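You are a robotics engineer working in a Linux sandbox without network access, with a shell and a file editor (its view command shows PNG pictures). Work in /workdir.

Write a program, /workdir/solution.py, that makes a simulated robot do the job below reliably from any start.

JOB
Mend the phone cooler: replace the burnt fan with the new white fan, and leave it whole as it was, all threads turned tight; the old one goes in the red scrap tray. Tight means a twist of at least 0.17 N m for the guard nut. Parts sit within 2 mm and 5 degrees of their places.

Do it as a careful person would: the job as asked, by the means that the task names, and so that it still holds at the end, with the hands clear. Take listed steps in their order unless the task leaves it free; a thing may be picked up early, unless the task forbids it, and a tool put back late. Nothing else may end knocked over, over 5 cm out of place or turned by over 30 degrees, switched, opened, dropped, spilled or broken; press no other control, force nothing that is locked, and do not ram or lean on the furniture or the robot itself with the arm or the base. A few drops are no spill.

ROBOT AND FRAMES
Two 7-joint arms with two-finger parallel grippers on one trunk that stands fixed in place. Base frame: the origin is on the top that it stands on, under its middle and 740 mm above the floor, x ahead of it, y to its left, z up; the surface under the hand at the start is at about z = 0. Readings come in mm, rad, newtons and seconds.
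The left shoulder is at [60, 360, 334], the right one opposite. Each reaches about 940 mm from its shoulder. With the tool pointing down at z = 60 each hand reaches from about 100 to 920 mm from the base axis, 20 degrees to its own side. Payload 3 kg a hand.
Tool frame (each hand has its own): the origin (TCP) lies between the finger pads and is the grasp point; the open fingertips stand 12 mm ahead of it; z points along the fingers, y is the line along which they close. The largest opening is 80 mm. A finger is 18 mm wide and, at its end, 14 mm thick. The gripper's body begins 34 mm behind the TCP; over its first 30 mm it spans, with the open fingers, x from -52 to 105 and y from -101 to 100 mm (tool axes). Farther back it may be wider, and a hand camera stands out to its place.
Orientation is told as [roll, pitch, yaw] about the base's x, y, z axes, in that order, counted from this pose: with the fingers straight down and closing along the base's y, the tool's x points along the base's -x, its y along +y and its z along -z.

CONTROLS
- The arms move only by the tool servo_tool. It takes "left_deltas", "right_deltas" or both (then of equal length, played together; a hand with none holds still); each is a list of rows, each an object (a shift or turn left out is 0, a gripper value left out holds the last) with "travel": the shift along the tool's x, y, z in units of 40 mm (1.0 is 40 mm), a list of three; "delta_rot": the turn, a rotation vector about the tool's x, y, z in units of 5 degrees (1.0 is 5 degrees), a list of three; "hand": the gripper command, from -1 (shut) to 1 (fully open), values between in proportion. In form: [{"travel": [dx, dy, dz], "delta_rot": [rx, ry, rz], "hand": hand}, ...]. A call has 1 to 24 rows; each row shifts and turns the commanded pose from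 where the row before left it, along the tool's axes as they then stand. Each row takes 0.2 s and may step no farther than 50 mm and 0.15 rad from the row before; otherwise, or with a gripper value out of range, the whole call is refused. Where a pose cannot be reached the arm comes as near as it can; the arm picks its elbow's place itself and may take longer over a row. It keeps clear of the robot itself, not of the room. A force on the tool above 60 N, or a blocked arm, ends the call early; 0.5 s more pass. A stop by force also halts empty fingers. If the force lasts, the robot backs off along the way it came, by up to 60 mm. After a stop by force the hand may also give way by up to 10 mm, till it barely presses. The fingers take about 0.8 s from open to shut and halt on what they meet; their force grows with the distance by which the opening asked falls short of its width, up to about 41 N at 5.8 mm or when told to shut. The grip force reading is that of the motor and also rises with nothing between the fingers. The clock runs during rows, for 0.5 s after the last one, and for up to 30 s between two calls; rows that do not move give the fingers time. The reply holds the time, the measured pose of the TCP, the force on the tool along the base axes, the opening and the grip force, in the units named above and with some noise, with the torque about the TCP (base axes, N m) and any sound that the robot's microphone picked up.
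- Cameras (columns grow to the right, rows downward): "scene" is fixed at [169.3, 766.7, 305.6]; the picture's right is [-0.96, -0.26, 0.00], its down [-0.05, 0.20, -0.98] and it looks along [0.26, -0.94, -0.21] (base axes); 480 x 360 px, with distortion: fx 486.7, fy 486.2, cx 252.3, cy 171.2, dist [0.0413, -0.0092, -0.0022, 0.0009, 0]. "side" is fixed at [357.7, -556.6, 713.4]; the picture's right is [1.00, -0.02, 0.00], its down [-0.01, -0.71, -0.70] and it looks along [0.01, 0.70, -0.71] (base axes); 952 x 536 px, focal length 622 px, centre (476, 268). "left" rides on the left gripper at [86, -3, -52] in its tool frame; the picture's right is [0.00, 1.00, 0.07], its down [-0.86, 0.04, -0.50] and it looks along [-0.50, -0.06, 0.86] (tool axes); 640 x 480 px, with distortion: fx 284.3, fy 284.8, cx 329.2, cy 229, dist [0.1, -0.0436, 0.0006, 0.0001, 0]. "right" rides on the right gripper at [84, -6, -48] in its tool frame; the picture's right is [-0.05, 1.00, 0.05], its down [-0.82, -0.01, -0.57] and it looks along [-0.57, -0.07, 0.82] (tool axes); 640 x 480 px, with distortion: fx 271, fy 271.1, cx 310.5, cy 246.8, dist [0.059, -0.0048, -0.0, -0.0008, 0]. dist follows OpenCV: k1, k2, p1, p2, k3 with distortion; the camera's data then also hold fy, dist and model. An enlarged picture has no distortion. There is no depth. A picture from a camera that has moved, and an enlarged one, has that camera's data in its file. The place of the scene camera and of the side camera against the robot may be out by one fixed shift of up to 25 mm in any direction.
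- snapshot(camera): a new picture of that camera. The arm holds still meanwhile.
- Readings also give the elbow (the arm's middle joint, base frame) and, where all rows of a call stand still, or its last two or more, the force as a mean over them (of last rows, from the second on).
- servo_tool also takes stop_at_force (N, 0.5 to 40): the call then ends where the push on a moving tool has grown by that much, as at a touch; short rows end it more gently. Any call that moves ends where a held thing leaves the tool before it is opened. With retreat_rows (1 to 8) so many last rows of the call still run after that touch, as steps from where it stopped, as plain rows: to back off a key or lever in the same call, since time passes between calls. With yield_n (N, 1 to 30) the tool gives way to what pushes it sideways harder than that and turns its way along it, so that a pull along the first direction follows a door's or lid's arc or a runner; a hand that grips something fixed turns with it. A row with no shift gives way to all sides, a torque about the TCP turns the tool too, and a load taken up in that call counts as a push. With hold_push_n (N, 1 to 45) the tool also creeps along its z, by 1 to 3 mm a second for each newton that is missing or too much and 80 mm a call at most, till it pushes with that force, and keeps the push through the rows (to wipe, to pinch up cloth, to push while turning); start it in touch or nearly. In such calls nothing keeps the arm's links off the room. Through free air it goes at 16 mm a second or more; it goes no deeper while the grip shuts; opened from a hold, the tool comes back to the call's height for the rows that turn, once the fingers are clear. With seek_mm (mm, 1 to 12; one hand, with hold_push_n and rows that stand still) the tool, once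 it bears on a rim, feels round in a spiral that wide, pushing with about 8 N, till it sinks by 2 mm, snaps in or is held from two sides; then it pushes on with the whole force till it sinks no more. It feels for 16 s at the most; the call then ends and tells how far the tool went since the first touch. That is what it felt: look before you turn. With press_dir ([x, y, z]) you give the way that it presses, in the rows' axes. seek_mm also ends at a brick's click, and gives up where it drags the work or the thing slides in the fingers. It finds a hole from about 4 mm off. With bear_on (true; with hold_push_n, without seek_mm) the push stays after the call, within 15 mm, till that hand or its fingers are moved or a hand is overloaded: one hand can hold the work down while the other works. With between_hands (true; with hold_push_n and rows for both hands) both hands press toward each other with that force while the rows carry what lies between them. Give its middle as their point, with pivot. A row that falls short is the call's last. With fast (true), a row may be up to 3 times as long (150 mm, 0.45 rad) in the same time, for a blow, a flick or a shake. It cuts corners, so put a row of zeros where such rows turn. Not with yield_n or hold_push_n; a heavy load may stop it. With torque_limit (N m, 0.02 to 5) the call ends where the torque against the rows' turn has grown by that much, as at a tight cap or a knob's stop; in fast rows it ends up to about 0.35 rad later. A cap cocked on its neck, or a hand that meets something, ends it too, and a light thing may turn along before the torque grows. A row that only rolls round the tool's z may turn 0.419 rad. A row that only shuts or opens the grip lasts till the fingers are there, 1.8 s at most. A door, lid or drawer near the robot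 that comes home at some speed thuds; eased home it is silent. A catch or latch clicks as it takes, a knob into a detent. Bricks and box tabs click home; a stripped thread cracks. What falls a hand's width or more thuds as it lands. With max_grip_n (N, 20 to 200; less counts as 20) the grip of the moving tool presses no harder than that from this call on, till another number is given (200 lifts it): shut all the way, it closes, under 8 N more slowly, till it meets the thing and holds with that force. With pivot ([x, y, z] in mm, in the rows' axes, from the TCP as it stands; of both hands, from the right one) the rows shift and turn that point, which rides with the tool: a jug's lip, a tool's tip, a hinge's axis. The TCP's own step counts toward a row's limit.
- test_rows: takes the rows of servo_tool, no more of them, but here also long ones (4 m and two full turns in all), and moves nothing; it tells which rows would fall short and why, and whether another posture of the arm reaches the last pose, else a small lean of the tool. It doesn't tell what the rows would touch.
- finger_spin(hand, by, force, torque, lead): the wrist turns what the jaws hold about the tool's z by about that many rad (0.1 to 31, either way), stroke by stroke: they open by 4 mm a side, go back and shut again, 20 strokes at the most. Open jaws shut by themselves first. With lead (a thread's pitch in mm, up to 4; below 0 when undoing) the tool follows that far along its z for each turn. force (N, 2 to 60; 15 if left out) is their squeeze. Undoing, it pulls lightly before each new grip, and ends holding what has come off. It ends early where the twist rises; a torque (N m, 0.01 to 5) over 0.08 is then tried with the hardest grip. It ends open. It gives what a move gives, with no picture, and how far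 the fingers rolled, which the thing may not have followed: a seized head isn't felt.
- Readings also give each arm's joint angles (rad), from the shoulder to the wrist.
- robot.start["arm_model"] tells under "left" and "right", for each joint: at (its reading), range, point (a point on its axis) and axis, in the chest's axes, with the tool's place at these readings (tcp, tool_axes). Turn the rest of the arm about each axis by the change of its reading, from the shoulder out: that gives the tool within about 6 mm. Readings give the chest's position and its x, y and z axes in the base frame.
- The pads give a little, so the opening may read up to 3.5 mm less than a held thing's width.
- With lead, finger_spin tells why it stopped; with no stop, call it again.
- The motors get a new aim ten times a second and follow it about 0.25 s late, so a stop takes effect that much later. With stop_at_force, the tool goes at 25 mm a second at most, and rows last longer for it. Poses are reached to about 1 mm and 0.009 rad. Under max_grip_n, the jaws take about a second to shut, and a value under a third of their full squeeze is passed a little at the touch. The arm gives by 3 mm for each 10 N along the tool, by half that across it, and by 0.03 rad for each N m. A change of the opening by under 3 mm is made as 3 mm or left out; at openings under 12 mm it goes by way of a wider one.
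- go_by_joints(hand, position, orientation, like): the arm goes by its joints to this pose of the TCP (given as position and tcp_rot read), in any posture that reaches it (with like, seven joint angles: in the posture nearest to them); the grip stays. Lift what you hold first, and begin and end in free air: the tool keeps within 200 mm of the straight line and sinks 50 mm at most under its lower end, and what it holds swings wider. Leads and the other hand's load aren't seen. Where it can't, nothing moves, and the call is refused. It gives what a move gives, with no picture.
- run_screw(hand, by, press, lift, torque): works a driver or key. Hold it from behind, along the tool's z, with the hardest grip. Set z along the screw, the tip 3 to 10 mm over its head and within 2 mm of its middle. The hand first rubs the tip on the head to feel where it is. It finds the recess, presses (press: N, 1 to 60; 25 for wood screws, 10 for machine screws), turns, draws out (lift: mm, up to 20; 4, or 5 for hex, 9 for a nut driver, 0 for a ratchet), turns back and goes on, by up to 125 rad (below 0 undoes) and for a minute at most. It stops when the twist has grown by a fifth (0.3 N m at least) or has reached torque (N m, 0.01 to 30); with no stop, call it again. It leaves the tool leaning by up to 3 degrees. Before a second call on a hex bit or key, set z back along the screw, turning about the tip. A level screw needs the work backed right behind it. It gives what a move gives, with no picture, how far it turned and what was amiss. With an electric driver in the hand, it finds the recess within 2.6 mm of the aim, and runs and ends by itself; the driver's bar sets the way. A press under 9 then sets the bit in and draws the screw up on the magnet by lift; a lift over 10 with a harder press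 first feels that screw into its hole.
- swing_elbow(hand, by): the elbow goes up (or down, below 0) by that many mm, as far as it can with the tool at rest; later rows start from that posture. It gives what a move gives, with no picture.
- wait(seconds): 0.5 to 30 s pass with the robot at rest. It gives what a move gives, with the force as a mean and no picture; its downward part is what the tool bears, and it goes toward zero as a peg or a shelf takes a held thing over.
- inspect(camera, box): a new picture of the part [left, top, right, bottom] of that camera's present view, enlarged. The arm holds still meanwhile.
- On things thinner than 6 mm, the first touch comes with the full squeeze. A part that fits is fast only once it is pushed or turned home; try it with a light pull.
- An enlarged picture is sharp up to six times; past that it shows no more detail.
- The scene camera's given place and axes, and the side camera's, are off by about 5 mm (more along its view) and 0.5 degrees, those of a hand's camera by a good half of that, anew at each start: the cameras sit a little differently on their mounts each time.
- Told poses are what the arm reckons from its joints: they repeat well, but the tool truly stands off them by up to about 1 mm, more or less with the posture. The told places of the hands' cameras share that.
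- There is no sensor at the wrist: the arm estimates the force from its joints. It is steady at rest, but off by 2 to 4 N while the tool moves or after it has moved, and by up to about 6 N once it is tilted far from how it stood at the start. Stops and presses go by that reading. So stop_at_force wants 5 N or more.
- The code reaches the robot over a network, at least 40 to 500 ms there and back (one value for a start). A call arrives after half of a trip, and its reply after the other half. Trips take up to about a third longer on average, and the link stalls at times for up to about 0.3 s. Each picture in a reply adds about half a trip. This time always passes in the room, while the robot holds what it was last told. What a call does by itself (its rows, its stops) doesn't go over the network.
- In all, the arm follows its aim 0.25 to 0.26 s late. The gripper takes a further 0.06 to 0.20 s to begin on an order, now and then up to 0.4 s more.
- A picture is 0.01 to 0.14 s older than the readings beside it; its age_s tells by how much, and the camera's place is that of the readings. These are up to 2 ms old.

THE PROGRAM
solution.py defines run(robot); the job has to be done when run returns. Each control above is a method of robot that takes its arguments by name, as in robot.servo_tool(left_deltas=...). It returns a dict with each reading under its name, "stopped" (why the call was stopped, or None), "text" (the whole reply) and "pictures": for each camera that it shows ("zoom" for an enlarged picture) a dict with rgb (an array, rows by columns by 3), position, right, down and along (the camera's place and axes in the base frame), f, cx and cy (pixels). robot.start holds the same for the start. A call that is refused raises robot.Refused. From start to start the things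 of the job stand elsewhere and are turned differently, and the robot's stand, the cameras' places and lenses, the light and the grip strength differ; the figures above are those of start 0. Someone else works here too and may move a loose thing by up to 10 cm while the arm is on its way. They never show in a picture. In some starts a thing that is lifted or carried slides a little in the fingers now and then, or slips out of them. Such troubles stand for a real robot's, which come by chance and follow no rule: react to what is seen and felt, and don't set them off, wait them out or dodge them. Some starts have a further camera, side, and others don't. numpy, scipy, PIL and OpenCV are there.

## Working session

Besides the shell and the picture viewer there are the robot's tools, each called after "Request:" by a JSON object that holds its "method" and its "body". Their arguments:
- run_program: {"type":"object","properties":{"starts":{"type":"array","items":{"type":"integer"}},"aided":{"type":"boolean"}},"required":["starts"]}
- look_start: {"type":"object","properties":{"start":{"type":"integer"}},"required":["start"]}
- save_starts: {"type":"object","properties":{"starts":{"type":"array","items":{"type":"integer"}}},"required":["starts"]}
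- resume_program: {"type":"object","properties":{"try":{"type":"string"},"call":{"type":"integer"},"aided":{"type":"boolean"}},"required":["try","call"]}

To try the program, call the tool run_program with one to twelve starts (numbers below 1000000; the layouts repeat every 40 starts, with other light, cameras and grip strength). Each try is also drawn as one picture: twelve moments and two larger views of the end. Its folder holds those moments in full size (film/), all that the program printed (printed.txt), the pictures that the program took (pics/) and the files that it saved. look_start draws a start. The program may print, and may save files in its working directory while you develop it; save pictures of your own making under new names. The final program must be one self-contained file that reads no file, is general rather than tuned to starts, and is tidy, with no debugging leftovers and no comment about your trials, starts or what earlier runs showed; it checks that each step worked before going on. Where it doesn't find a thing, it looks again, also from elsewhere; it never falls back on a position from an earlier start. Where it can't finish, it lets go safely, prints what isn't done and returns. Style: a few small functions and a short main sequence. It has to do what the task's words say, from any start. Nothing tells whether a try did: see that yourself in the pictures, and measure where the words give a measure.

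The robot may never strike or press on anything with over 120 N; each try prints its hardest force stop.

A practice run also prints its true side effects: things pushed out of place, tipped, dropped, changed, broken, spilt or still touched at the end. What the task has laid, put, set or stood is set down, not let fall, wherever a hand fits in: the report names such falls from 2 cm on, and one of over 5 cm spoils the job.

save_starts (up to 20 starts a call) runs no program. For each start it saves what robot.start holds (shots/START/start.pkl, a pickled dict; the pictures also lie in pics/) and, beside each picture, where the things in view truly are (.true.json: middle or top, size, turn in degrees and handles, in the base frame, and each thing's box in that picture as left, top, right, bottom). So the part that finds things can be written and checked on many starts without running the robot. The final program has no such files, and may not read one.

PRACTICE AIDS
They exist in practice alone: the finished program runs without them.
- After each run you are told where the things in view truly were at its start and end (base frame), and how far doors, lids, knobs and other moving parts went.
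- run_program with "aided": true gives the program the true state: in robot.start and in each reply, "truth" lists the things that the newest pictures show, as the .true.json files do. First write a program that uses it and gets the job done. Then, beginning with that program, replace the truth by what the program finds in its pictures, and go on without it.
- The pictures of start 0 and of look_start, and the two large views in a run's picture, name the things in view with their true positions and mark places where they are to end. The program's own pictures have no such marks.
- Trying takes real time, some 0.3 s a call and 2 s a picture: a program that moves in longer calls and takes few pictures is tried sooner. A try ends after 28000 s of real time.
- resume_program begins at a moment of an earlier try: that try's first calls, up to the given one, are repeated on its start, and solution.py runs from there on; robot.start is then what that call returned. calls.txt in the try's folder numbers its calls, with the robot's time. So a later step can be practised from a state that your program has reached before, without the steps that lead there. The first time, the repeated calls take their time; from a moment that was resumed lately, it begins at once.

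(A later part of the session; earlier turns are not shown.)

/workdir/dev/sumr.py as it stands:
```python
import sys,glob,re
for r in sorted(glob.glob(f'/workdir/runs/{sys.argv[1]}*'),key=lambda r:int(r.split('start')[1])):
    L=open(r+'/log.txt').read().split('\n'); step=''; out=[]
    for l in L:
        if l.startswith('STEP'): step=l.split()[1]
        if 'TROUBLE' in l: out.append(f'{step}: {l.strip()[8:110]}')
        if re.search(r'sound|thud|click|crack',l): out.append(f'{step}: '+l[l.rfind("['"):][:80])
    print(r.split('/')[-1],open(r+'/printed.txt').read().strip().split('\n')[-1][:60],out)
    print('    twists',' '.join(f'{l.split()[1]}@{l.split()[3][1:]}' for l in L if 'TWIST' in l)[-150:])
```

Request:
{"method": "run_program", "body": {"starts": [210,211,212,213,214,215,216,217,218,219,239,243]}}

```text
start 210: the program ran to its end; ended at 831 s after 671 calls; force stops 0; side effects: none; picture: runs/045_start210/film.png
truly, at the start (base frame, mm): heat sink middle [314.0, 280.0, 23.0], turned -33.0 degrees; white fan middle [412.0, -104.0, 13.0], turned 149.0 degrees; fan shroud middle [314.0, 279.0, 27.0], turned -33.0 degrees; fan guard middle [314.0, 279.0, 44.0], turned -33.0 degrees; guard nut middle [314.0, 279.0, 55.0], turned -122.0 degrees; burnt fan middle [314.0, 280.0, 31.0], turned -33.0 degrees; red scrap tray top [338.0, 410.0, 13.0], turned -2.0 degrees; phone cooler leaflet middle [565.0, 237.0, 128.0], turned -92.0 degrees; red scrap tray middle [338.0, 410.0, 23.0], turned -2.0 degrees; cooler foot middle [314.0, 279.0, 33.0], turned -33.0 degrees; parts bin middle [621.0, -229.0, 57.0], turned -97.0 degrees; repair pallet middle [308.0, 163.0, 5.0], turned -85.0 degrees
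truly, at the end (base frame, mm): heat sink middle [315.0, 280.0, 23.0], turned -38.0 degrees; white fan middle [315.0, 280.0, 31.0], turned 108.0 degrees; fan shroud middle [315.0, 279.0, 27.0], turned -33.0 degrees; fan guard middle [315.0, 279.0, 43.0], turned -35.0 degrees; guard nut middle [315.0, 280.0, 54.0], turned -145.0 degrees; burnt fan middle [339.0, 410.0, 17.0], turned 7.0 degrees; red scrap tray top [338.0, 410.0, 13.0], turned -2.0 degrees; cooler foot middle [315.0, 280.0, 33.0], turned -38.0 degrees; red scrap tray middle [338.0, 410.0, 23.0], turned -2.0 degrees; repair pallet middle [308.0, 163.0, 5.0], turned -85.0 degrees; phone cooler leaflet middle [565.0, 237.0, 128.0], turned -92.0 degrees
Trouble: the cooler does not stand where it should
Trouble: missed the white fan
Trouble: the arm was stopped: stopped in row 4 (left hand): the held thing left the tool; the commanded pose is now the measured one
The nut bears a twist of 0.45 N m.
The cooler is mended.

start 211: the program ran to its end; ended at 992 s after 768 calls; force stops 1, the hardest at 60 N; side effects: none; picture: runs/045_start211/film.png
truly, at the start (base frame, mm): heat sink middle [356.0, -3.0, 20.0], turned -92.0 degrees; white fan middle [381.0, -188.0, 11.0], turned 6.0 degrees; fan shroud middle [356.0, -3.0, 24.0], turned -92.0 degrees; fan guard middle [356.0, -3.0, 41.0], turned -92.0 degrees; guard nut middle [356.0, -3.0, 51.0], turned -92.0 degrees; burnt fan middle [356.0, -3.0, 29.0], turned -92.0 degrees; red scrap tray top [385.0, 208.0, 10.0], turned 173.0 degrees; phone cooler leaflet middle [608.0, -25.0, 126.0], turned -90.0 degrees; red scrap tray middle [385.0, 208.0, 19.0], turned 173.0 degrees; parts bin middle [603.0, -463.0, 53.0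], turned -92.0 degrees
truly, at the end (base frame, mm): heat sink middle [356.0, -4.0, 20.0], turned -94.0 degrees; white fan middle [355.0, -4.0, 29.0], turned 2.0 degrees; fan shroud middle [356.0, -4.0, 24.0], turned -100.0 degrees; fan guard middle [355.0, -4.0, 40.0], turned -109.0 degrees; guard nut middle [356.0, -4.0, 51.0], turned -154.0 degrees; burnt fan middle [386.0, 207.0, 15.0], turned -91.0 degrees; red scrap tray top [386.0, 207.0, 10.0], turned 173.0 degrees; cooler foot middle [356.0, -4.0, 30.0], turned -94.0 degrees; repair pallet middle [324.0, -3.0, 3.0], turned -92.0 degrees; phone cooler leaflet middle [608.0, -25.0, 126.0], turned -90.0 degrees; red scrap tray middle [386.0, 207.0, 19.0], turned 173.0 degrees; parts bin middle [603.0, -463.0, 53.0], turned -92.0 degrees; parts bin middle [597.0, -632.0, 53.0], turned -92.0 degrees
Trouble: missed the white fan
Trouble: the cover does not sit right
The nut bears a twist of 0.38 N m.
The cooler is mended.

start 212: the program ran to its end; ended at 684 s after 513 calls; force stops 0; side effects: none; picture: runs/045_start212/film.png
truly, at the start (base frame, mm): white fan middle [373.0, -158.0, 16.0], turned -21.0 degrees; fan shroud middle [341.0, 52.0, 32.0], turned -88.0 degrees; fan guard middle [341.0, 50.0, 47.0], turned -88.0 degrees; guard nut middle [341.0, 49.0, 58.0], turned -60.0 degrees; burnt fan middle [341.0, 52.0, 36.0], turned -88.0 degrees; red scrap tray top [360.0, 239.0, 15.0], turned 94.0 degrees; phone cooler leaflet middle [590.0, 86.0, 132.0], turned -87.0 degrees; parts bin middle [561.0, -404.0, 59.0], turned -92.0 degrees; red scrap tray middle [360.0, 239.0, 25.0], turned 94.0 degrees; cooler foot middle [341.0, 52.0, 37.0], turned -88.0 degrees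; repair pallet middle [312.0, 32.0, 8.0], turned -90.0 degrees; parts bin middle [604.0, -589.0, 59.0], turned -90.0 degrees
truly, at the end (base frame, mm): heat sink middle [341.0, 32.0, 25.0], turned -90.0 degrees; white fan middle [341.0, 32.0, 32.0], turned -20.0 degrees; fan shroud middle [342.0, 32.0, 28.0], turned -95.0 degrees; fan guard middle [341.0, 32.0, 43.0], turned -94.0 degrees; guard nut middle [341.0, 32.0, 53.0], turned -174.0 degrees; burnt fan middle [359.0, 239.0, 20.0], turned -90.0 degrees; red scrap tray top [360.0, 239.0, 15.0], turned 94.0 degrees; cooler foot middle [341.0, 32.0, 33.0], turned -92.0 degrees; repair pallet middle [312.0, 32.0, 8.0], turned -90.0 degrees; phone cooler leaflet middle [590.0, 86.0, 132.0], turned -87.0 degrees; red scrap tray middle [360.0, 239.0, 25.0], turned 94.0 degrees; parts bin middle [561.0, -404.0, 59.0], turned -92.0 degrees; parts bin middle [604.0, -589.0, 59.0], turned -90.0 degrees
The nut bears a twist of 0.43 N m.
The cooler is mended.

start 213: the program ran to its end; ended at 799 s after 667 calls; force stops 0; side effects: none; picture: runs/045_start213/film.png
truly, at the start (base frame, mm): heat sink middle [277.0, -29.0, 17.0], turned -93.0 degrees; white fan middle [275.0, -242.0, 8.0], turned 160.0 degrees; fan shroud middle [277.0, -29.0, 21.0], turned -93.0 degrees; fan guard middle [277.0, -29.0, 37.0], turned -93.0 degrees; guard nut middle [277.0, -29.0, 47.0], turned -104.0 degrees; burnt fan middle [277.0, -29.0, 25.0], turned -93.0 degrees; red scrap tray top [305.0, 178.0, 7.0], turned 179.0 degrees; phone cooler leaflet middle [495.0, -93.0, 124.0], turned -87.0 degrees; parts bin middle [499.0, -486.0, 57.0], turned -81.0 degrees; red scrap tray middle [305.0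, 178.0, 16.0], turned 179.0 degrees; cooler foot middle [277.0, -29.0, 26.0], turned -93.0 degrees; repair pallet middle [247.0, -28.0, 0.0], turned -93.0 degrees
truly, at the end (base frame, mm): heat sink middle [277.0, -29.0, 17.0], turned -95.0 degrees; white fan middle [276.0, -29.0, 25.0], turned 158.0 degrees; fan shroud middle [277.0, -28.0, 21.0], turned -96.0 degrees; fan guard middle [277.0, -29.0, 36.0], turned -104.0 degrees; guard nut middle [277.0, -28.0, 46.0], turned -161.0 degrees; burnt fan middle [303.0, 179.0, 12.0], turned -92.0 degrees; red scrap tray top [304.0, 179.0, 7.0], turned 179.0 degrees; cooler foot middle [277.0, -28.0, 26.0], turned -95.0 degrees; repair pallet middle [247.0, -27.0, 0.0], turned -93.0 degrees; phone cooler leaflet middle [495.0, -93.0, 124.0], turned -87.0 degrees; red scrap tray middle [304.0, 179.0, 16.0], turned 179.0 degrees; parts bin middle [499.0, -486.0, 57.0], turned -81.0 degrees; parts bin middle [479.0, -681.0, 57.0], turned -88.0 degrees
The nut bears a twist of 0.39 N m.
The cooler is mended.

start 214: the program ran to its end; ended at 748 s after 610 calls; force stops 0; side effects: none; picture: runs/045_start214/film.png
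truly, at the start (base frame, mm): white fan middle [321.0, -31.0, 6.0], turned 5.0 degrees; fan shroud middle [292.0, 153.0, 18.0], turned -88.0 degrees; fan guard middle [292.0, 153.0, 33.0], turned -88.0 degrees; guard nut middle [292.0, 153.0, 44.0], turned -89.0 degrees; burnt fan middle [292.0, 153.0, 22.0], turned -88.0 degrees; red scrap tray top [286.0, 352.0, 5.0], turned 1.0 degrees; phone cooler leaflet middle [524.0, 262.0, 123.0], turned -81.0 degrees; red scrap tray middle [286.0, 352.0, 14.0], turned 1.0 degrees; blue t-shirt middle [217.0, 753.0, 34.0], its own corners (two of the hem, then the upper outer ends) [[124.0, 742.0, -7.0], [226.0, 772.0, -8.0], [141.0, 625.0, 2.0], [146.0, 810.0, -9.0]], the middle of its top edge [327.0, 726.0, -6.0], 12% lying open; cooler foot middle [292.0, 153.0, 23.0], turned -88.0 degrees
truly, at the end (base frame, mm): heat sink middle [292.0, 154.0, 14.0], turned -87.0 degrees; white fan middle [292.0, 154.0, 22.0], turned 11.0 degrees; fan shroud middle [293.0, 154.0, 18.0], turned -92.0 degrees; fan guard middle [292.0, 154.0, 32.0], turned -90.0 degrees; guard nut middle [292.0, 154.0, 42.0], turned -115.0 degrees; burnt fan middle [289.0, 355.0, 9.0], turned -84.0 degrees; red scrap tray top [287.0, 353.0, 5.0], turned 1.0 degrees; cooler foot middle [292.0, 154.0, 23.0], turned -90.0 degrees; repair pallet middle [264.0, 153.0, -2.0], turned -88.0 degrees; phone cooler leaflet middle [524.0, 262.0, 123.0], turned -81.0 degrees; red scrap tray middle [287.0, 353.0, 14.0], turned 1.0 degrees; parts bin middle [545.0, -475.0, 57.0], turned -86.0 degrees
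Trouble: missed the white fan
The nut bears a twist of 0.39 N m.
The cooler is mended.

start 215: the program ran to its end; ended at 769 s after 533 calls; force stops 0; side effects: none; picture: runs/045_start215/film.png
truly, at the start (base frame, mm): heat sink middle [356.0, 100.0, 24.0], turned -92.0 degrees; white fan middle [359.0, -81.0, 14.0], turned -48.0 degrees; fan shroud middle [356.0, 100.0, 28.0], turned -92.0 degrees; fan guard middle [356.0, 100.0, 44.0], turned -92.0 degrees; guard nut middle [356.0, 100.0, 55.0], turned -92.0 degrees; burnt fan middle [356.0, 100.0, 32.0], turned -92.0 degrees; red scrap tray top [376.0, 349.0, 13.0], turned 75.0 degrees; red scrap tray middle [376.0, 349.0, 23.0], turned 75.0 degrees; phone cooler leaflet middle [597.0, 164.0, 129.0], turned -84.0 degrees; cooler foot middle [356.0, 100.0, 33.0], turned -92.0 degrees; repair pallet middle [324.0, 102.0, 5.0], turned -92.0 degrees; parts bin middle [601.0, -360.0, 54.0], turned -92.0 degrees; blue t-shirt middle [325.0, 705.0, 40.0], its own corners (two of the hem, then the upper outer ends) [[232.0, 701.0, -1.0], [337.0, 722.0, -2.0], [240.0, 583.0, 9.0], [260.0, 767.0, -3.0]], the middle of its top edge [433.0, 669.0, 1.0], 12% lying open
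truly, at the end (base frame, mm): heat sink middle [356.0, 100.0, 24.0], turned -94.0 degrees; white fan middle [357.0, 100.0, 32.0], turned -50.0 degrees; fan shroud middle [357.0, 101.0, 28.0], turned -94.0 degrees; fan guard middle [357.0, 100.0, 44.0], turned -95.0 degrees; guard nut middle [356.0, 100.0, 55.0], turned -157.0 degrees; burnt fan middle [379.0, 350.0, 18.0], turned -91.0 degrees; red scrap tray top [376.0, 350.0, 13.0], turned 75.0 degrees; cooler foot middle [356.0, 100.0, 33.0], turned -94.0 degrees; repair pallet middle [324.0, 102.0, 5.0], turned -92.0 degrees; phone cooler leaflet middle [597.0, 164.0, 129.0], turned -84.0 degrees; red scrap tray middle [376.0, 350.0, 23.0], turned 75.0 degrees; parts bin middle [594.0, -530.0, 54.0], turned -92.0 degrees; parts bin middle [601.0, -360.0, 54.0], turned -92.0 degrees
The nut bears a twist of 0.48 N m.
The cooler is mended.

start 216: the program ran to its end; ended at 799 s after 543 calls; force stops 0; side effects: none; picture: runs/045_start216/film.png
truly, at the start (base frame, mm): heat sink middle [292.0, -22.0, 22.0], turned -93.0 degrees; white fan middle [272.0, -213.0, 13.0], turned 163.0 degrees; fan shroud middle [292.0, -22.0, 26.0], turned -93.0 degrees; fan guard middle [292.0, -22.0, 41.0], turned -93.0 degrees; guard nut middle [292.0, -22.0, 52.0], turned -93.0 degrees; burnt fan middle [292.0, -22.0, 30.0], turned -93.0 degrees; red scrap tray top [307.0, 174.0, 12.0], turned -8.0 degrees; phone cooler leaflet middle [529.0, -29.0, 128.0], turned -89.0 degrees; red scrap tray middle [307.0, 174.0, 22.0], turned -8.0 degrees; cooler foot middle [292.0, -22.0, 31.0], turned -93.0 degrees; parts bin middle [516.0, -480.0, 59.0], turned -90.0 degrees; repair pallet middle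 [262.0, -21.0, 4.0], turned -93.0 degrees
truly, at the end (base frame, mm): heat sink middle [292.0, -22.0, 22.0], turned -96.0 degrees; white fan middle [292.0, -22.0, 30.0], turned 162.0 degrees; fan shroud middle [292.0, -22.0, 26.0], turned -95.0 degrees; fan guard middle [292.0, -22.0, 41.0], turned -95.0 degrees; guard nut middle [292.0, -22.0, 51.0], turned 174.0 degrees; burnt fan middle [308.0, 176.0, 17.0], turned -92.0 degrees; red scrap tray top [307.0, 174.0, 12.0], turned -8.0 degrees; cooler foot middle [292.0, -22.0, 31.0], turned -95.0 degrees; repair pallet middle [261.0, -20.0, 4.0], turned -93.0 degrees; phone cooler leaflet middle [529.0, -29.0, 128.0], turned -89.0 degrees; red scrap tray middle [307.0, 174.0, 22.0], turned -8.0 degrees; parts bin middle [516.0, -480.0, 59.0], turned -90.0 degrees; parts bin middle [522.0, -656.0, 59.0], turned -93.0 degrees
Trouble: missed the white fan
The nut bears a twist of 0.57 N m.
The cooler is mended.

start 217: the program ran to its end; ended at 604 s after 500 calls; force stops 0; side effects: none; picture: runs/045_start217/film.png
truly, at the start (base frame, mm): heat sink middle [326.0, 46.0, 23.0], turned -86.0 degrees; white fan middle [329.0, -156.0, 14.0], turned -82.0 degrees; fan shroud middle [326.0, 46.0, 27.0], turned -86.0 degrees; fan guard middle [326.0, 46.0, 42.0], turned -86.0 degrees; guard nut middle [326.0, 46.0, 52.0], turned 102.0 degrees; burnt fan middle [326.0, 46.0, 31.0], turned -86.0 degrees; red scrap tray top [341.0, 238.0, 14.0], turned -6.0 degrees; phone cooler leaflet middle [559.0, 86.0, 131.0], turned -83.0 degrees; parts bin middle [599.0, -328.0, 57.0], turned -132.0 degrees; red scrap tray middle [341.0, 238.0, 25.0], turned -6.0 degrees; cooler foot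 middle [326.0, 46.0, 32.0], turned -86.0 degrees; repair pallet middle [297.0, 44.0, 6.0], turned -86.0 degrees
truly, at the end (base frame, mm): heat sink middle [326.0, 45.0, 23.0], turned -88.0 degrees; white fan middle [326.0, 45.0, 31.0], turned -84.0 degrees; fan shroud middle [327.0, 46.0, 27.0], turned -90.0 degrees; fan guard middle [327.0, 46.0, 42.0], turned -91.0 degrees; guard nut middle [326.0, 46.0, 52.0], turned 131.0 degrees; burnt fan middle [342.0, 235.0, 18.0], turned -85.0 degrees; red scrap tray top [341.0, 236.0, 14.0], turned -6.0 degrees; cooler foot middle [326.0, 46.0, 32.0], turned -88.0 degrees; repair pallet middle [297.0, 44.0, 6.0], turned -86.0 degrees; phone cooler leaflet middle [559.0, 86.0, 131.0], turned -83.0 degrees; red scrap tray middle [341.0, 236.0, 25.0], turned -6.0 degrees; parts bin middle [603.0, -570.0, 57.0], turned -83.0 degrees
The nut bears a twist of 0.45 N m.
The cooler is mended.

start 218: the program ran to its end; ended at 794 s after 592 calls; force stops 0; side effects: none; picture: runs/045_start218/film.png
truly, at the start (base frame, mm): white fan middle [372.0, -137.0, 9.0], turned 2.0 degrees; fan shroud middle [370.0, 55.0, 22.0], turned -95.0 degrees; fan guard middle [370.0, 55.0, 38.0], turned -95.0 degrees; guard nut middle [370.0, 55.0, 48.0], turned -95.0 degrees; burnt fan middle [370.0, 55.0, 26.0], turned -95.0 degrees; red scrap tray top [393.0, 256.0, 8.0], turned 100.0 degrees; phone cooler leaflet middle [577.0, -37.0, 124.0], turned -94.0 degrees; red scrap tray middle [393.0, 256.0, 19.0], turned 100.0 degrees; parts bin middle [568.0, -384.0, 56.0], turned -106.0 degrees; cooler foot middle [370.0, 55.0, 27.0], turned -95.0 degrees; repair pallet middle [339.0, 57.0, 1.0],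 turned -95.0 degrees; blue t-shirt middle [371.0, 660.0, 35.0], its own corners (two of the hem, then the upper outer ends) [[277.0, 660.0, -5.0], [383.0, 677.0, -7.0], [279.0, 542.0, 4.0], [308.0, 725.0, -7.0]], the middle of its top edge [477.0, 619.0, -4.0], 12% lying open
truly, at the end (base frame, mm): heat sink middle [369.0, 54.0, 18.0], turned -96.0 degrees; white fan middle [369.0, 55.0, 26.0], turned -2.0 degrees; fan shroud middle [369.0, 54.0, 22.0], turned -103.0 degrees; fan guard middle [369.0, 55.0, 38.0], turned -99.0 degrees; guard nut middle [369.0, 55.0, 48.0], turned 84.0 degrees; burnt fan middle [393.0, 253.0, 13.0], turned -106.0 degrees; red scrap tray top [393.0, 256.0, 8.0], turned 100.0 degrees; cooler foot middle [369.0, 55.0, 27.0], turned -97.0 degrees; repair pallet middle [338.0, 57.0, 1.0], turned -95.0 degrees; phone cooler leaflet middle [577.0, -37.0, 124.0], turned -94.0 degrees; red scrap tray middle [393.0, 256.0, 19.0], turned 100.0 degrees; parts bin middle [560.0, -585.0, 56.0], turned -113.0 degrees; parts bin middle [568.0, -384.0, 56.0], turned -106.0 degrees
Trouble: the nut is not on the post
The nut bears a twist of 0.46 N m.
The cooler is mended.

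start 219: the program ran to its end; ended at 606 s after 484 calls; force stops 0; side effects: none; picture: runs/045_start219/film.png
truly, at the start (base frame, mm): white fan middle [324.0, -169.0, 15.0], turned -103.0 degrees; fan shroud middle [343.0, 24.0, 28.0], turned -92.0 degrees; fan guard middle [343.0, 24.0, 43.0], turned -92.0 degrees; guard nut middle [343.0, 24.0, 53.0], turned -177.0 degrees; red scrap tray top [363.0, 210.0, 15.0], turned 78.0 degrees; parts bin middle [595.0, -434.0, 61.0], turned -92.0 degrees; phone cooler leaflet middle [594.0, 12.0, 132.0], turned -89.0 degrees; red scrap tray middle [363.0, 210.0, 25.0], turned 78.0 degrees; cooler foot middle [343.0, 24.0, 33.0], turned -92.0 degrees
truly, at the end (base frame, mm): heat sink middle [343.0, 24.0, 24.0], turned -94.0 degrees; white fan middle [342.0, 24.0, 32.0], turned -106.0 degrees; fan shroud middle [342.0, 24.0, 28.0], turned -95.0 degrees; fan guard middle [343.0, 24.0, 42.0], turned -96.0 degrees; guard nut middle [343.0, 24.0, 52.0], turned -175.0 degrees; burnt fan middle [363.0, 211.0, 19.0], turned -91.0 degrees; red scrap tray top [363.0, 211.0, 15.0], turned 78.0 degrees; cooler foot middle [343.0, 24.0, 33.0], turned -94.0 degrees; repair pallet middle [314.0, 25.0, 8.0], turned -92.0 degrees; red scrap tray middle [363.0, 211.0, 25.0], turned 78.0 degrees; phone cooler leaflet middle [594.0, 12.0, 132.0], turned -89.0 degrees; parts bin middle [590.0, -604.0, 61.0], turned -92.0 degrees; parts bin middle [595.0, -434.0, 61.0], turned -92.0 degrees
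The nut bears a twist of 0.68 N m.
The cooler is mended.

start 239: the program ran to its end; ended at 662 s after 525 calls; force stops 0; side effects: none; picture: runs/045_start239/film.png
truly, at the start (base frame, mm): heat sink middle [331.0, 40.0, 24.0], turned -94.0 degrees; white fan middle [322.0, -165.0, 16.0], turned -64.0 degrees; fan shroud middle [331.0, 40.0, 28.0], turned -94.0 degrees; fan guard middle [331.0, 40.0, 43.0], turned -94.0 degrees; guard nut middle [331.0, 40.0, 55.0], turned -175.0 degrees; burnt fan middle [331.0, 40.0, 32.0], turned -94.0 degrees; red scrap tray top [362.0, 242.0, 15.0], turned 90.0 degrees; parts bin middle [555.0, -377.0, 63.0], turned -76.0 degrees; phone cooler leaflet middle [557.0, 12.0, 132.0], turned -99.0 degrees; red scrap tray middle [362.0, 242.0, 25.0], turned 90.0 degrees
truly, at the end (base frame, mm): heat sink middle [331.0, 41.0, 24.0], turned -96.0 degrees; white fan middle [331.0, 41.0, 32.0], turned -66.0 degrees; fan shroud middle [331.0, 40.0, 28.0], turned -96.0 degrees; fan guard middle [331.0, 40.0, 43.0], turned -97.0 degrees; guard nut middle [331.0, 40.0, 53.0], turned -85.0 degrees; burnt fan middle [363.0, 243.0, 20.0], turned -92.0 degrees; red scrap tray top [362.0, 242.0, 15.0], turned 90.0 degrees; cooler foot middle [331.0, 40.0, 33.0], turned -96.0 degrees; repair pallet middle [302.0, 42.0, 8.0], turned -94.0 degrees; phone cooler leaflet middle [557.0, 12.0, 132.0], turned -99.0 degrees; red scrap tray middle [362.0, 242.0, 25.0], turned 90.0 degrees; parts bin middle [557.0, -596.0, 63.0], turned -94.0 degrees; parts bin middle [555.0, -377.0, 63.0], turned -76.0 degrees
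The nut bears a twist of 0.51 N m.
The cooler is mended.

start 243: the program ran to its end; ended at 588 s after 491 calls; force stops 0; side effects: none; picture: runs/045_start243/film.png
truly, at the start (base frame, mm): white fan middle [323.0, -188.0, 12.0], turned -72.0 degrees; fan shroud middle [328.0, 1.0, 26.0], turned -90.0 degrees; fan guard middle [328.0, 1.0, 42.0], turned -90.0 degrees; guard nut middle [328.0, 1.0, 52.0], turned -90.0 degrees; red scrap tray top [321.0, 216.0, 12.0], turned -14.0 degrees; parts bin middle [588.0, -427.0, 63.0], turned -77.0 degrees; phone cooler leaflet middle [580.0, 92.0, 128.0], turned -86.0 degrees; red scrap tray middle [321.0, 216.0, 22.0], turned -14.0 degrees; parts bin middle [565.0, -623.0, 63.0], turned -73.0 degrees; cooler foot middle [328.0, 1.0, 31.0], turned -90.0 degrees
truly, at the end (base frame, mm): heat sink middle [329.0, 1.0, 22.0], turned -92.0 degrees; white fan middle [328.0, 1.0, 30.0], turned -76.0 degrees; fan shroud middle [328.0, 1.0, 26.0], turned -93.0 degrees; fan guard middle [328.0, 1.0, 41.0], turned -93.0 degrees; guard nut middle [328.0, 1.0, 52.0], turned 153.0 degrees; cooler foot middle [328.0, 1.0, 31.0], turned -92.0 degrees; repair pallet middle [297.0, 1.0, 4.0], turned -90.0 degrees; red scrap tray middle [321.0, 216.0, 22.0], turned -14.0 degrees; phone cooler leaflet middle [580.0, 92.0, 128.0], turned -86.0 degrees; parts bin middle [565.0, -623.0, 63.0], turned -73.0 degrees; parts bin middle [588.0, -427.0, 63.0], turned -77.0 degrees
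The nut bears a twist of 0.52 N m.
The cooler is mended.
```

```bash
cd /workdir && python dev/sumr.py 045
```

```text
045_start210 The cooler is mended. ['nest_cooler: the cooler does not stand where it should', 'fit_fan: missed the white fan', 'fit_cover: the arm was stopped: stopped in row 4 (left hand): the held thing left the tool; the commanded pose is']
    twists -0.01@178 0.02@172 0.00@166 -0.01@160 0.10@155 0.00@178 0.01@172 -0.01@166 0.07@160 0.12@155 -0.02@178 -0.10@172 0.45@166 0.65@13 0.00@41
045_start211 The cooler is mended. ['fit_fan: missed the white fan', 'fit_cover: the cover does not sit right']
    twists 1@155 -0.01@178 0.00@172 -0.01@166 -0.01@160 0.06@155 0.50@110 0.34@28 0.29@31 0.25@62 0.28@29 0.32@17 0.32@29 0.27@32 0.28@31 0.31@31 0.12@14 0.38@32
045_start212 The cooler is mended. []
    twists -0.01@178 -0.01@172 0.00@166 -0.01@160 0.01@155 0.01@178 -0.02@172 0.00@166 0.02@160 0.01@155 0.02@178 0.13@172 0.41@53 0.43@15 0.63@16
045_start213 The cooler is mended. []
    twists  -0.02@166 -0.02@160 0.01@155 0.21@34 0.31@32 0.43@18 0.39@28 0.21@18 0.38@30 0.29@35 0.23@36 0.33@36 0.24@98 0.19@15 0.18@14 0.21@17 0.23@160 0.21@43
045_start214 The cooler is mended. ['fit_fan: missed the white fan']
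    twists .00@166 0.02@160 -0.01@155 0.01@178 0.02@172 0.00@166 0.34@160 0.39@20 0.49@32 0.36@15 0.31@18 0.28@19 0.31@19 0.28@22 0.25@22 0.36@21 0.27@24 0.38@22
045_start215 The cooler is mended. []
    twists -0.01@178 -0.01@172 -0.02@166 0.06@160 0.07@155 0.03@178 -0.07@172 -0.01@166 0.07@160 0.00@155 0.09@178 -0.02@172 0.14@166 0.24@55 0.48@15 0.49@27
045_start216 The cooler is mended. ['fit_fan: missed the white fan']
    twists 0.01@178 -0.07@172 -0.04@166 0.01@160 -0.02@155 -0.05@178 0.05@172 0.09@166 0.03@160 -0.01@155 -0.02@178 0.00@172 0.13@166 0.39@55 0.57@17 0.64@15
045_start217 The cooler is mended. []
    twists 78 0.02@172 -0.01@166 0.07@160 0.04@155 -0.06@178 0.00@172 0.01@166 0.02@160 0.02@155 0.06@178 0.31@80 0.45@19 0.37@16 0.35@16 0.25@14 0.30@14 0.47@14
045_start218 The cooler is mended. ['fit_nut: the nut is not on the post']
    twists 0.00@178 0.02@172 -0.04@166 0.01@160 0.01@155 -0.01@178 0.00@172 0.00@166 0.00@160 0.03@155 -0.02@178 0.00@172 0.46@166 0.56@26
045_start219 The cooler is mended. []
    twists -0.01@178 -0.01@172 0.00@166 0.02@160 0.00@155 0.04@178 -0.04@172 0.00@166 -0.01@160 -0.06@155 0.00@178 0.02@172 0.39@124 0.68@14 0.78@14
045_start239 The cooler is mended. []
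    twists 02@172 -0.01@166 0.03@160 0.00@155 0.00@178 -0.01@172 0.02@166 0.01@160 -0.01@155 0.00@178 0.02@172 -0.02@166 0.08@160 0.36@41 0.41@27 0.51@17 0.64@14
045_start243 The cooler is mended. []
    twists 0.01@178 0.03@172 0.08@166 0.11@160 -0.02@155 0.02@178 0.01@172 0.01@166 0.03@160 0.00@155 0.02@178 0.03@172 0.37@63 0.52@16 0.59@15
```

View /workdir/runs/045_start243/film.png

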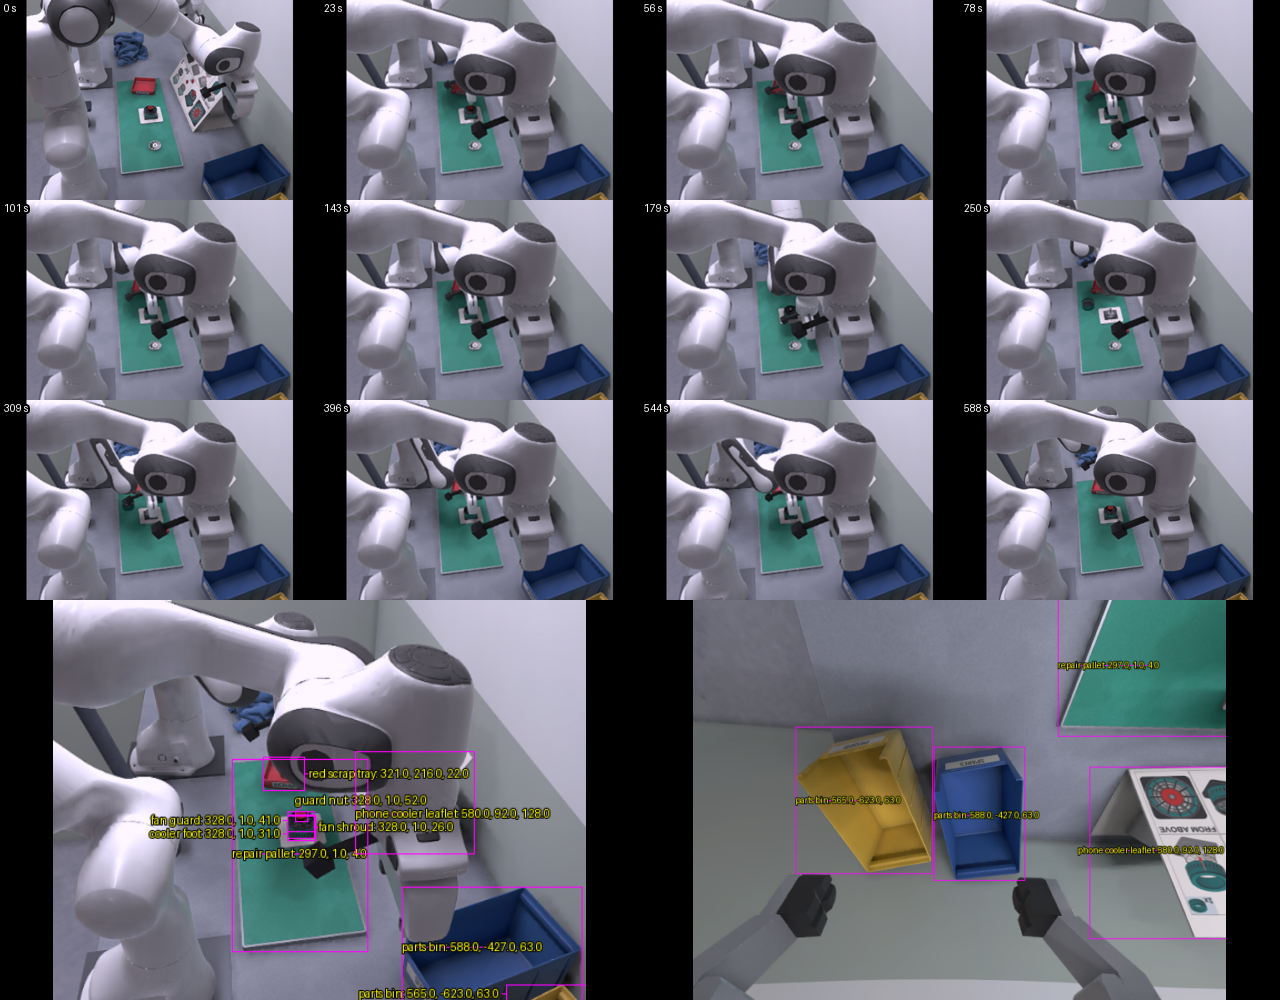

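```bash
cd /workdir && ./lg 045_start243 "STEP scrap" 12; echo ------; ./lg 045_start211 "STEP fit_fan" 70 200
```

```text
STEP scrap_fan t 213.5
 [41] burnt fan [329. 0.8 34.2] [ 0.3 -0.3 0. ] sc 0.47 rel [ -0.2 -0.3 -57.9] 
 t230.1 [329.3 0.8 40.1] yaw -0 off [0.3 0. 0.1] op 47.5 
 [43] burnt fan [323.9 219.5 69.2] [ 0.4 -0.4 0. ] sc 0.50 rel [-0.1 -0. -5.7] 
 t246.9 [324. 219.4 26.4] yaw -0 off [0.1 0.3 9.2] op 47.5 F8 row 4 FORCE 
 [44] burnt fan [324.1 219.8 20.5] [ 0.4 -0.6 0. ] sc 0.54 rel [ 0.1 0.7 -71.3] 
 -> True mat 7.5 u 1.033 shift [-3.3 0.3 0.7] 
STEP fit_fan t 250.7
 [45] heat sink [329.2 1. 25. ] [0. 0. 0.] sc 0.34 rel [ 1.1 -0. -67.1] 
 [46] nest [329. 1.1 12.8] [0. 0. 0.3] sc 0.76 rel [ 0.9 0.1 -79.3] 
 [48] white fan [ 325.5 -185.3 14.8] [ 0.2 -0.5 0. ] sc 0.60 rel [ 25.4 -245. -315.6] 
 [49] white fan [ 323.8 -186.4 15.7] [ 0.4 -0.3 0. ] sc 0.60 rel [ 3.8 -14.6 -77. ] 
------
STEP fit_fan t 325.8
 [52] heat sink [356. -3.5 23.6] [0. 0. 0.] sc 0.40 rel [ 0.1 0.6 -66.9] 
 [53] nest [355.8 -3.4 11.2] [ 0. 0. 87.9] sc 0.74 rel [ -0.2 0.7 -79.3] 
 [55] white fan [ 382.8 -189.6 14.5] [-0.1 -0.5 0. ] sc 0.61 rel [ 82.7 -249.5 -315.3] 
 [56] white fan [ 381.2 -188.5 15.6] [ 0.1 -0.4 0. ] sc 0.60 rel [ 7.2 -10.6 -75.1] 
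 [57] white fan [ 381.4 -188.6 15.3] [ 0.1 -0.5 0. ] sc 0.60 rel [ -0.1 -0.4 -75.5] 
 t357.2 [ 382.1 -189.1 20.7] yaw 0 off [ 0.7 -0.4 -0.2] op 0.0 
 TROUBLE missed the white fan
 [58] nest [355.8 -3.5 11. ] [ 0. 0. 87.8] sc 0.74 rel [ 0.4 -0.4 -79.4] 
 [59] white fan [ 385.1 -179.3 28.5] [-0.3 4. 0. ] sc 0.06 rel [ 3.9 9.3 -61.8] 
 [61] white fan [ 312.2 -220.3 14.3] [-0.2 -0.4 0. ] sc 0.61 rel [ 12.4 -279.5 -314.9] 
 [62] white fan [ 311. -219.1 15.8] [ 0. -0.4 0. ] sc 0.60 rel [ 3.7 -13. -74.7] 
 [63] white fan [ 311. -219. 15.4] [ 0. -0.4 0. ] sc 0.60 rel [ -0.8 -0. -75.2] 
 t396.0 [ 311.4 -219.2 20.9] yaw 0 off [ 0.4 -0.1 -0.2] op 48.1 
 [64] heat sink [356.2 -3.3 23.6] [0. 0. 0.] sc 0.52 rel [-39. -0.2 -50.4] 
 [65] white fan [355.5 -2.5 67.9] [-0.1 -0.3 0. ] sc 0.47 rel [-0.6 0.1 -5.9] 
 t413.1 [356.3 -4.1 38.7] yaw 0 off [-0.3 -0.7 9.3] op 48.1 F8 row 22 FORCE 
 [66] white fan [355.8 -4. 32.6] [-0.5 0.2 0. ] sc 0.40 rel [ -0.3 -0.6 -58.4] 
 t424.5 [355.7 -4.6 45.8] yaw 0 off [-0.1 -0.6 12.9] op 35.1 F22 row 13 FORCE 
 [67] white fan [356. -4.3 33.1] [-0. -0.6 0. ] sc 0.41 rel [ 0.5 -0.2 -57.1] 
 -> True mat 5.7 u 1.051 shift [-0.5 2.1 -0.9] 
STEP fit_cover t 426.5
 [68] cover [254.6 -75.7 38.2] [-0. -0.1 0. ] sc 0.58 rel [ -0.5 0.5 -51.9] 
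 [69] nest [356.1 -3.6 11.1] [ 0. 0. 88.] sc 0.72 rel [ 0.7 -0.1 -78.9] 
 [70] cover [254.5 -75.5 38.6] [-0. -0.1 0. ] sc 0.58 rel [ -0.7 0.2 -51.6] 
 t444.1 [254.4 -75.8 33. ] yaw 0 off [-0.1 -0.2 0. ] op 60.8 
 [71] white fan [355.8 -4.4 32.8] [ 0.4 -0.4 0. ] sc 0.44 rel [-39.7 0. -53.3] 
 [72] cover [355.7 -3.8 91.8] [-0. -0.1 0. ] sc 0.52 rel [-0.3 0. 5.8] 
 t462.0 [356.5 -4.4 36.1] yaw 0 off [ 0.3 -0.4 29.9] op 60.8 F8 row 3 FORCE 
 [73] cover [356.7 -4.3 41.1] [-0.1 -0.5 0. ] sc 0.51 rel [ 1. -0.4 -49.5] 
 t472.2 [356.9 -4.4 54.3] yaw 0 off [ 0.2 -0.1 12.9] op 46.7 F22 row 12 FORCE 
 [74] cover [356.8 -4.4 41.4] [-0. -0.3 0. ] sc 0.51 rel [ 0.4 -0.2 -48.5] 
 TROUBLE the cover does not sit right
 [75] cover [356.6 -4.2 41.3] [-0.1 -0.4 0. ] sc 0.51 rel [ 0.2 0.3 -49.5] 
 [76] cover [356.5 -4.2 41.4] [-0.1 -0.4 0. ] sc 0.51 rel [ 0.2 0.3 -49.4] 
 [77] cover [356.6 -4.2 41.3] [-0. -0.5 0. ] sc 0.52 rel [ 0.2 0.3 -49.5] 
 t490.1 [356.6 -4.4 35.2] yaw 0 off [-0. -0.1 -0.4] op 60.8 
 [78] cover [259.3 75.6 92.3] [-0. -0.2 0. ] sc 0.46 rel [-0.2 0. 6.8] 
 t505.9 [260.5 75.6 18.5] yaw 0 off [ 0.3 -0.4 19.7] op 60.8 F8 row 11 the force on the tool passed its limit at 60 N (the readings are from after the stop) ['stops so far: 1, the hardest at 60 N']
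 t507.0 [260.4 75.5 18.5] yaw 0 off [ 0.2 -0.4 0. ] op 72.9 ['stops so far: 1, the hardest at 60 N']
 t509.3 [260.5 76.4 90. ] yaw 0 off [ 0.3 0.6 -0.7] op 72.9 ['stops so far: 1, the hardest at 60 N']
 t510.8 [356.6 -3.7 90.5] yaw 0 off [ 0.5 -0.1 -0.2] op 72.9 ['stops so far: 1, the hardest at 60 N']
 t511.7 [356.3 -3.3 90.7] yaw 0 off [0.1 0.3 0. ] op 72.9 ['stops so far: 1, the hardest at 60 N']
 [79] nest [355.8 -4.3 11.1] [ 0. 0. 87.9] sc 0.72 rel [ -0.5 -1. -79.6] 
 t513.1 [356.2 -3.3 90.7] yaw 0 off [-0. 0.3 0. ] op 72.9 ['stops so far: 1, the hardest at 60 N']
 t516.0 [355. -3.5 330. ] yaw 0 off [-1.2 0. 0. ] op 72.9 ['stops so far: 1, the hardest at 60 N']
 t517.3 [299.5 60. 329.4] yaw -0 off [-0.5 0. -0.6] op 72.9 ['stops so far: 1, the hardest at 60 N']
 t518.2 [299.2 59.2 329.6] yaw 0 off [-0.7 -0.8 -0.3] op 72.9 ['stops so far: 1, the hardest at 60 N']
 t521.0 [299.2 59.2 329.6] yaw 0 off [-0.6 -0.7 -0.3] op 72.9 ['stops so far: 1, the hardest at 60 N']
 [81] shroud [255.1 -75.9 30.1] [-0.3 -0.4 0. ] sc 0.63 rel [ -44.1 -135.1 -299.5] 
 t523.1 [253.7 -76. 329.6] yaw 0 off [-0.3 0. -0.2] op 72.9 ['stops so far: 1, the hardest at 60 N']
 t525.4 [254.4 -75.4 89.9] yaw 0 off [ 0.4 0.6 -0.8] op 72.9 ['stops so far: 1, the hardest at 60 N']
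 t526.3 [254.3 -75.3 89.9] yaw 0 off [ 0.2 0.6 -0.7] op 72.9 ['stops so far: 1, the hardest at 60 N']
 [82] shroud [254.1 -76.2 30.5] [ 0.2 -0.1 0. ] sc 0.60 rel [ -0.2 -0.9 -59.4] 
 t527.7 [254.3 -75.3 89.9] yaw 0 off [ 0.2 0.5 -0.6] op 72.9 ['stops so far: 1, the hardest at 60 N']
 t529.1 [254.3 -75.3 89.9] yaw 0 off [ 0.2 0.4 -0.5] op 75.9 ['stops so far: 1, the hardest at 60 N']
 t531.4 [254.7 -77. 51.3] yaw 0 off [ 0.6 -0.7 0.5] op 75.9 F8 ['stops so far: 1, the hardest at 60 N']
 t533.3 [254.5 -76.7 28.2] yaw 0 off [ 0.4 -0.5 0.2] op 75.9 F8 ['stops so far: 1, the hardest at 60 N']
 t534.9 [254.7 -76.6 28.1] yaw 0 off [ 0.5 -0.3 0. ] op 60.2 ['stops so far: 1, the hardest at 60 N']
 t537.0 [254.3 -76.7 81.5] yaw 0 off [ 0. -0.4 0.4] op 60.2 ['stops so far: 1, the hardest at 60 N']
 t540.5 [395.9 -3.7 81.4] yaw 0 off [0.1 0.6 0.3] op 60.2 ['stops so far: 1, the hardest at 60 N']
 t541.3 [395.8 -3.8 81.5] yaw 0 off [0. 0.4 0.3] op 60.2 ['stops so far: 1, the hardest at 60 N']
 [83] white fan [355.9 -4.7 32.7] [-0.2 0.2 0. ] sc 0.38 rel [-39.9 -0.9 -48.8] 
 t543.5 [355.8 -4.7 81.7] yaw 0 off [-0.1 -0.2 0.5] op 60.2 ['stops so far: 1, the hardest at 60 N']
 t544.4 [356.1 -4.6 81.7] yaw 0 off [ 0.2 -0.1 0.4] op 60.2 ['stops so far: 1, the hardest at 60 N']
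 [84] shroud [355.5 -4.5 83.3] [ 0.1 -0.2 0. ] sc 0.47 rel [-0.6 0.1 1.6] 
 t545.9 [356.1 -4.6 81.7] yaw 0 off [-0.3 -0. 0.4] op 60.2 ['stops so far: 1, the hardest at 60 N']
 t551.4 [356.7 -4.3 34.6] yaw 0 off [0.3 0.3 0.6] op 60.2 F8 ['stops so far: 1, the hardest at 60 N']
 t552.6 [356.7 -4.3 34.6] yaw 0 off [ 0.3 0.3 24.2] op 60.2 F8 row 3 FORCE ['stops so far: 1, the hardest at 60 N']
 t553.6 [356.7 -4.3 34.5] yaw 0 off [ 0.2 0.2 -0.1] op 73.2 ['stops so far: 1, the hardest at 60 N']
```

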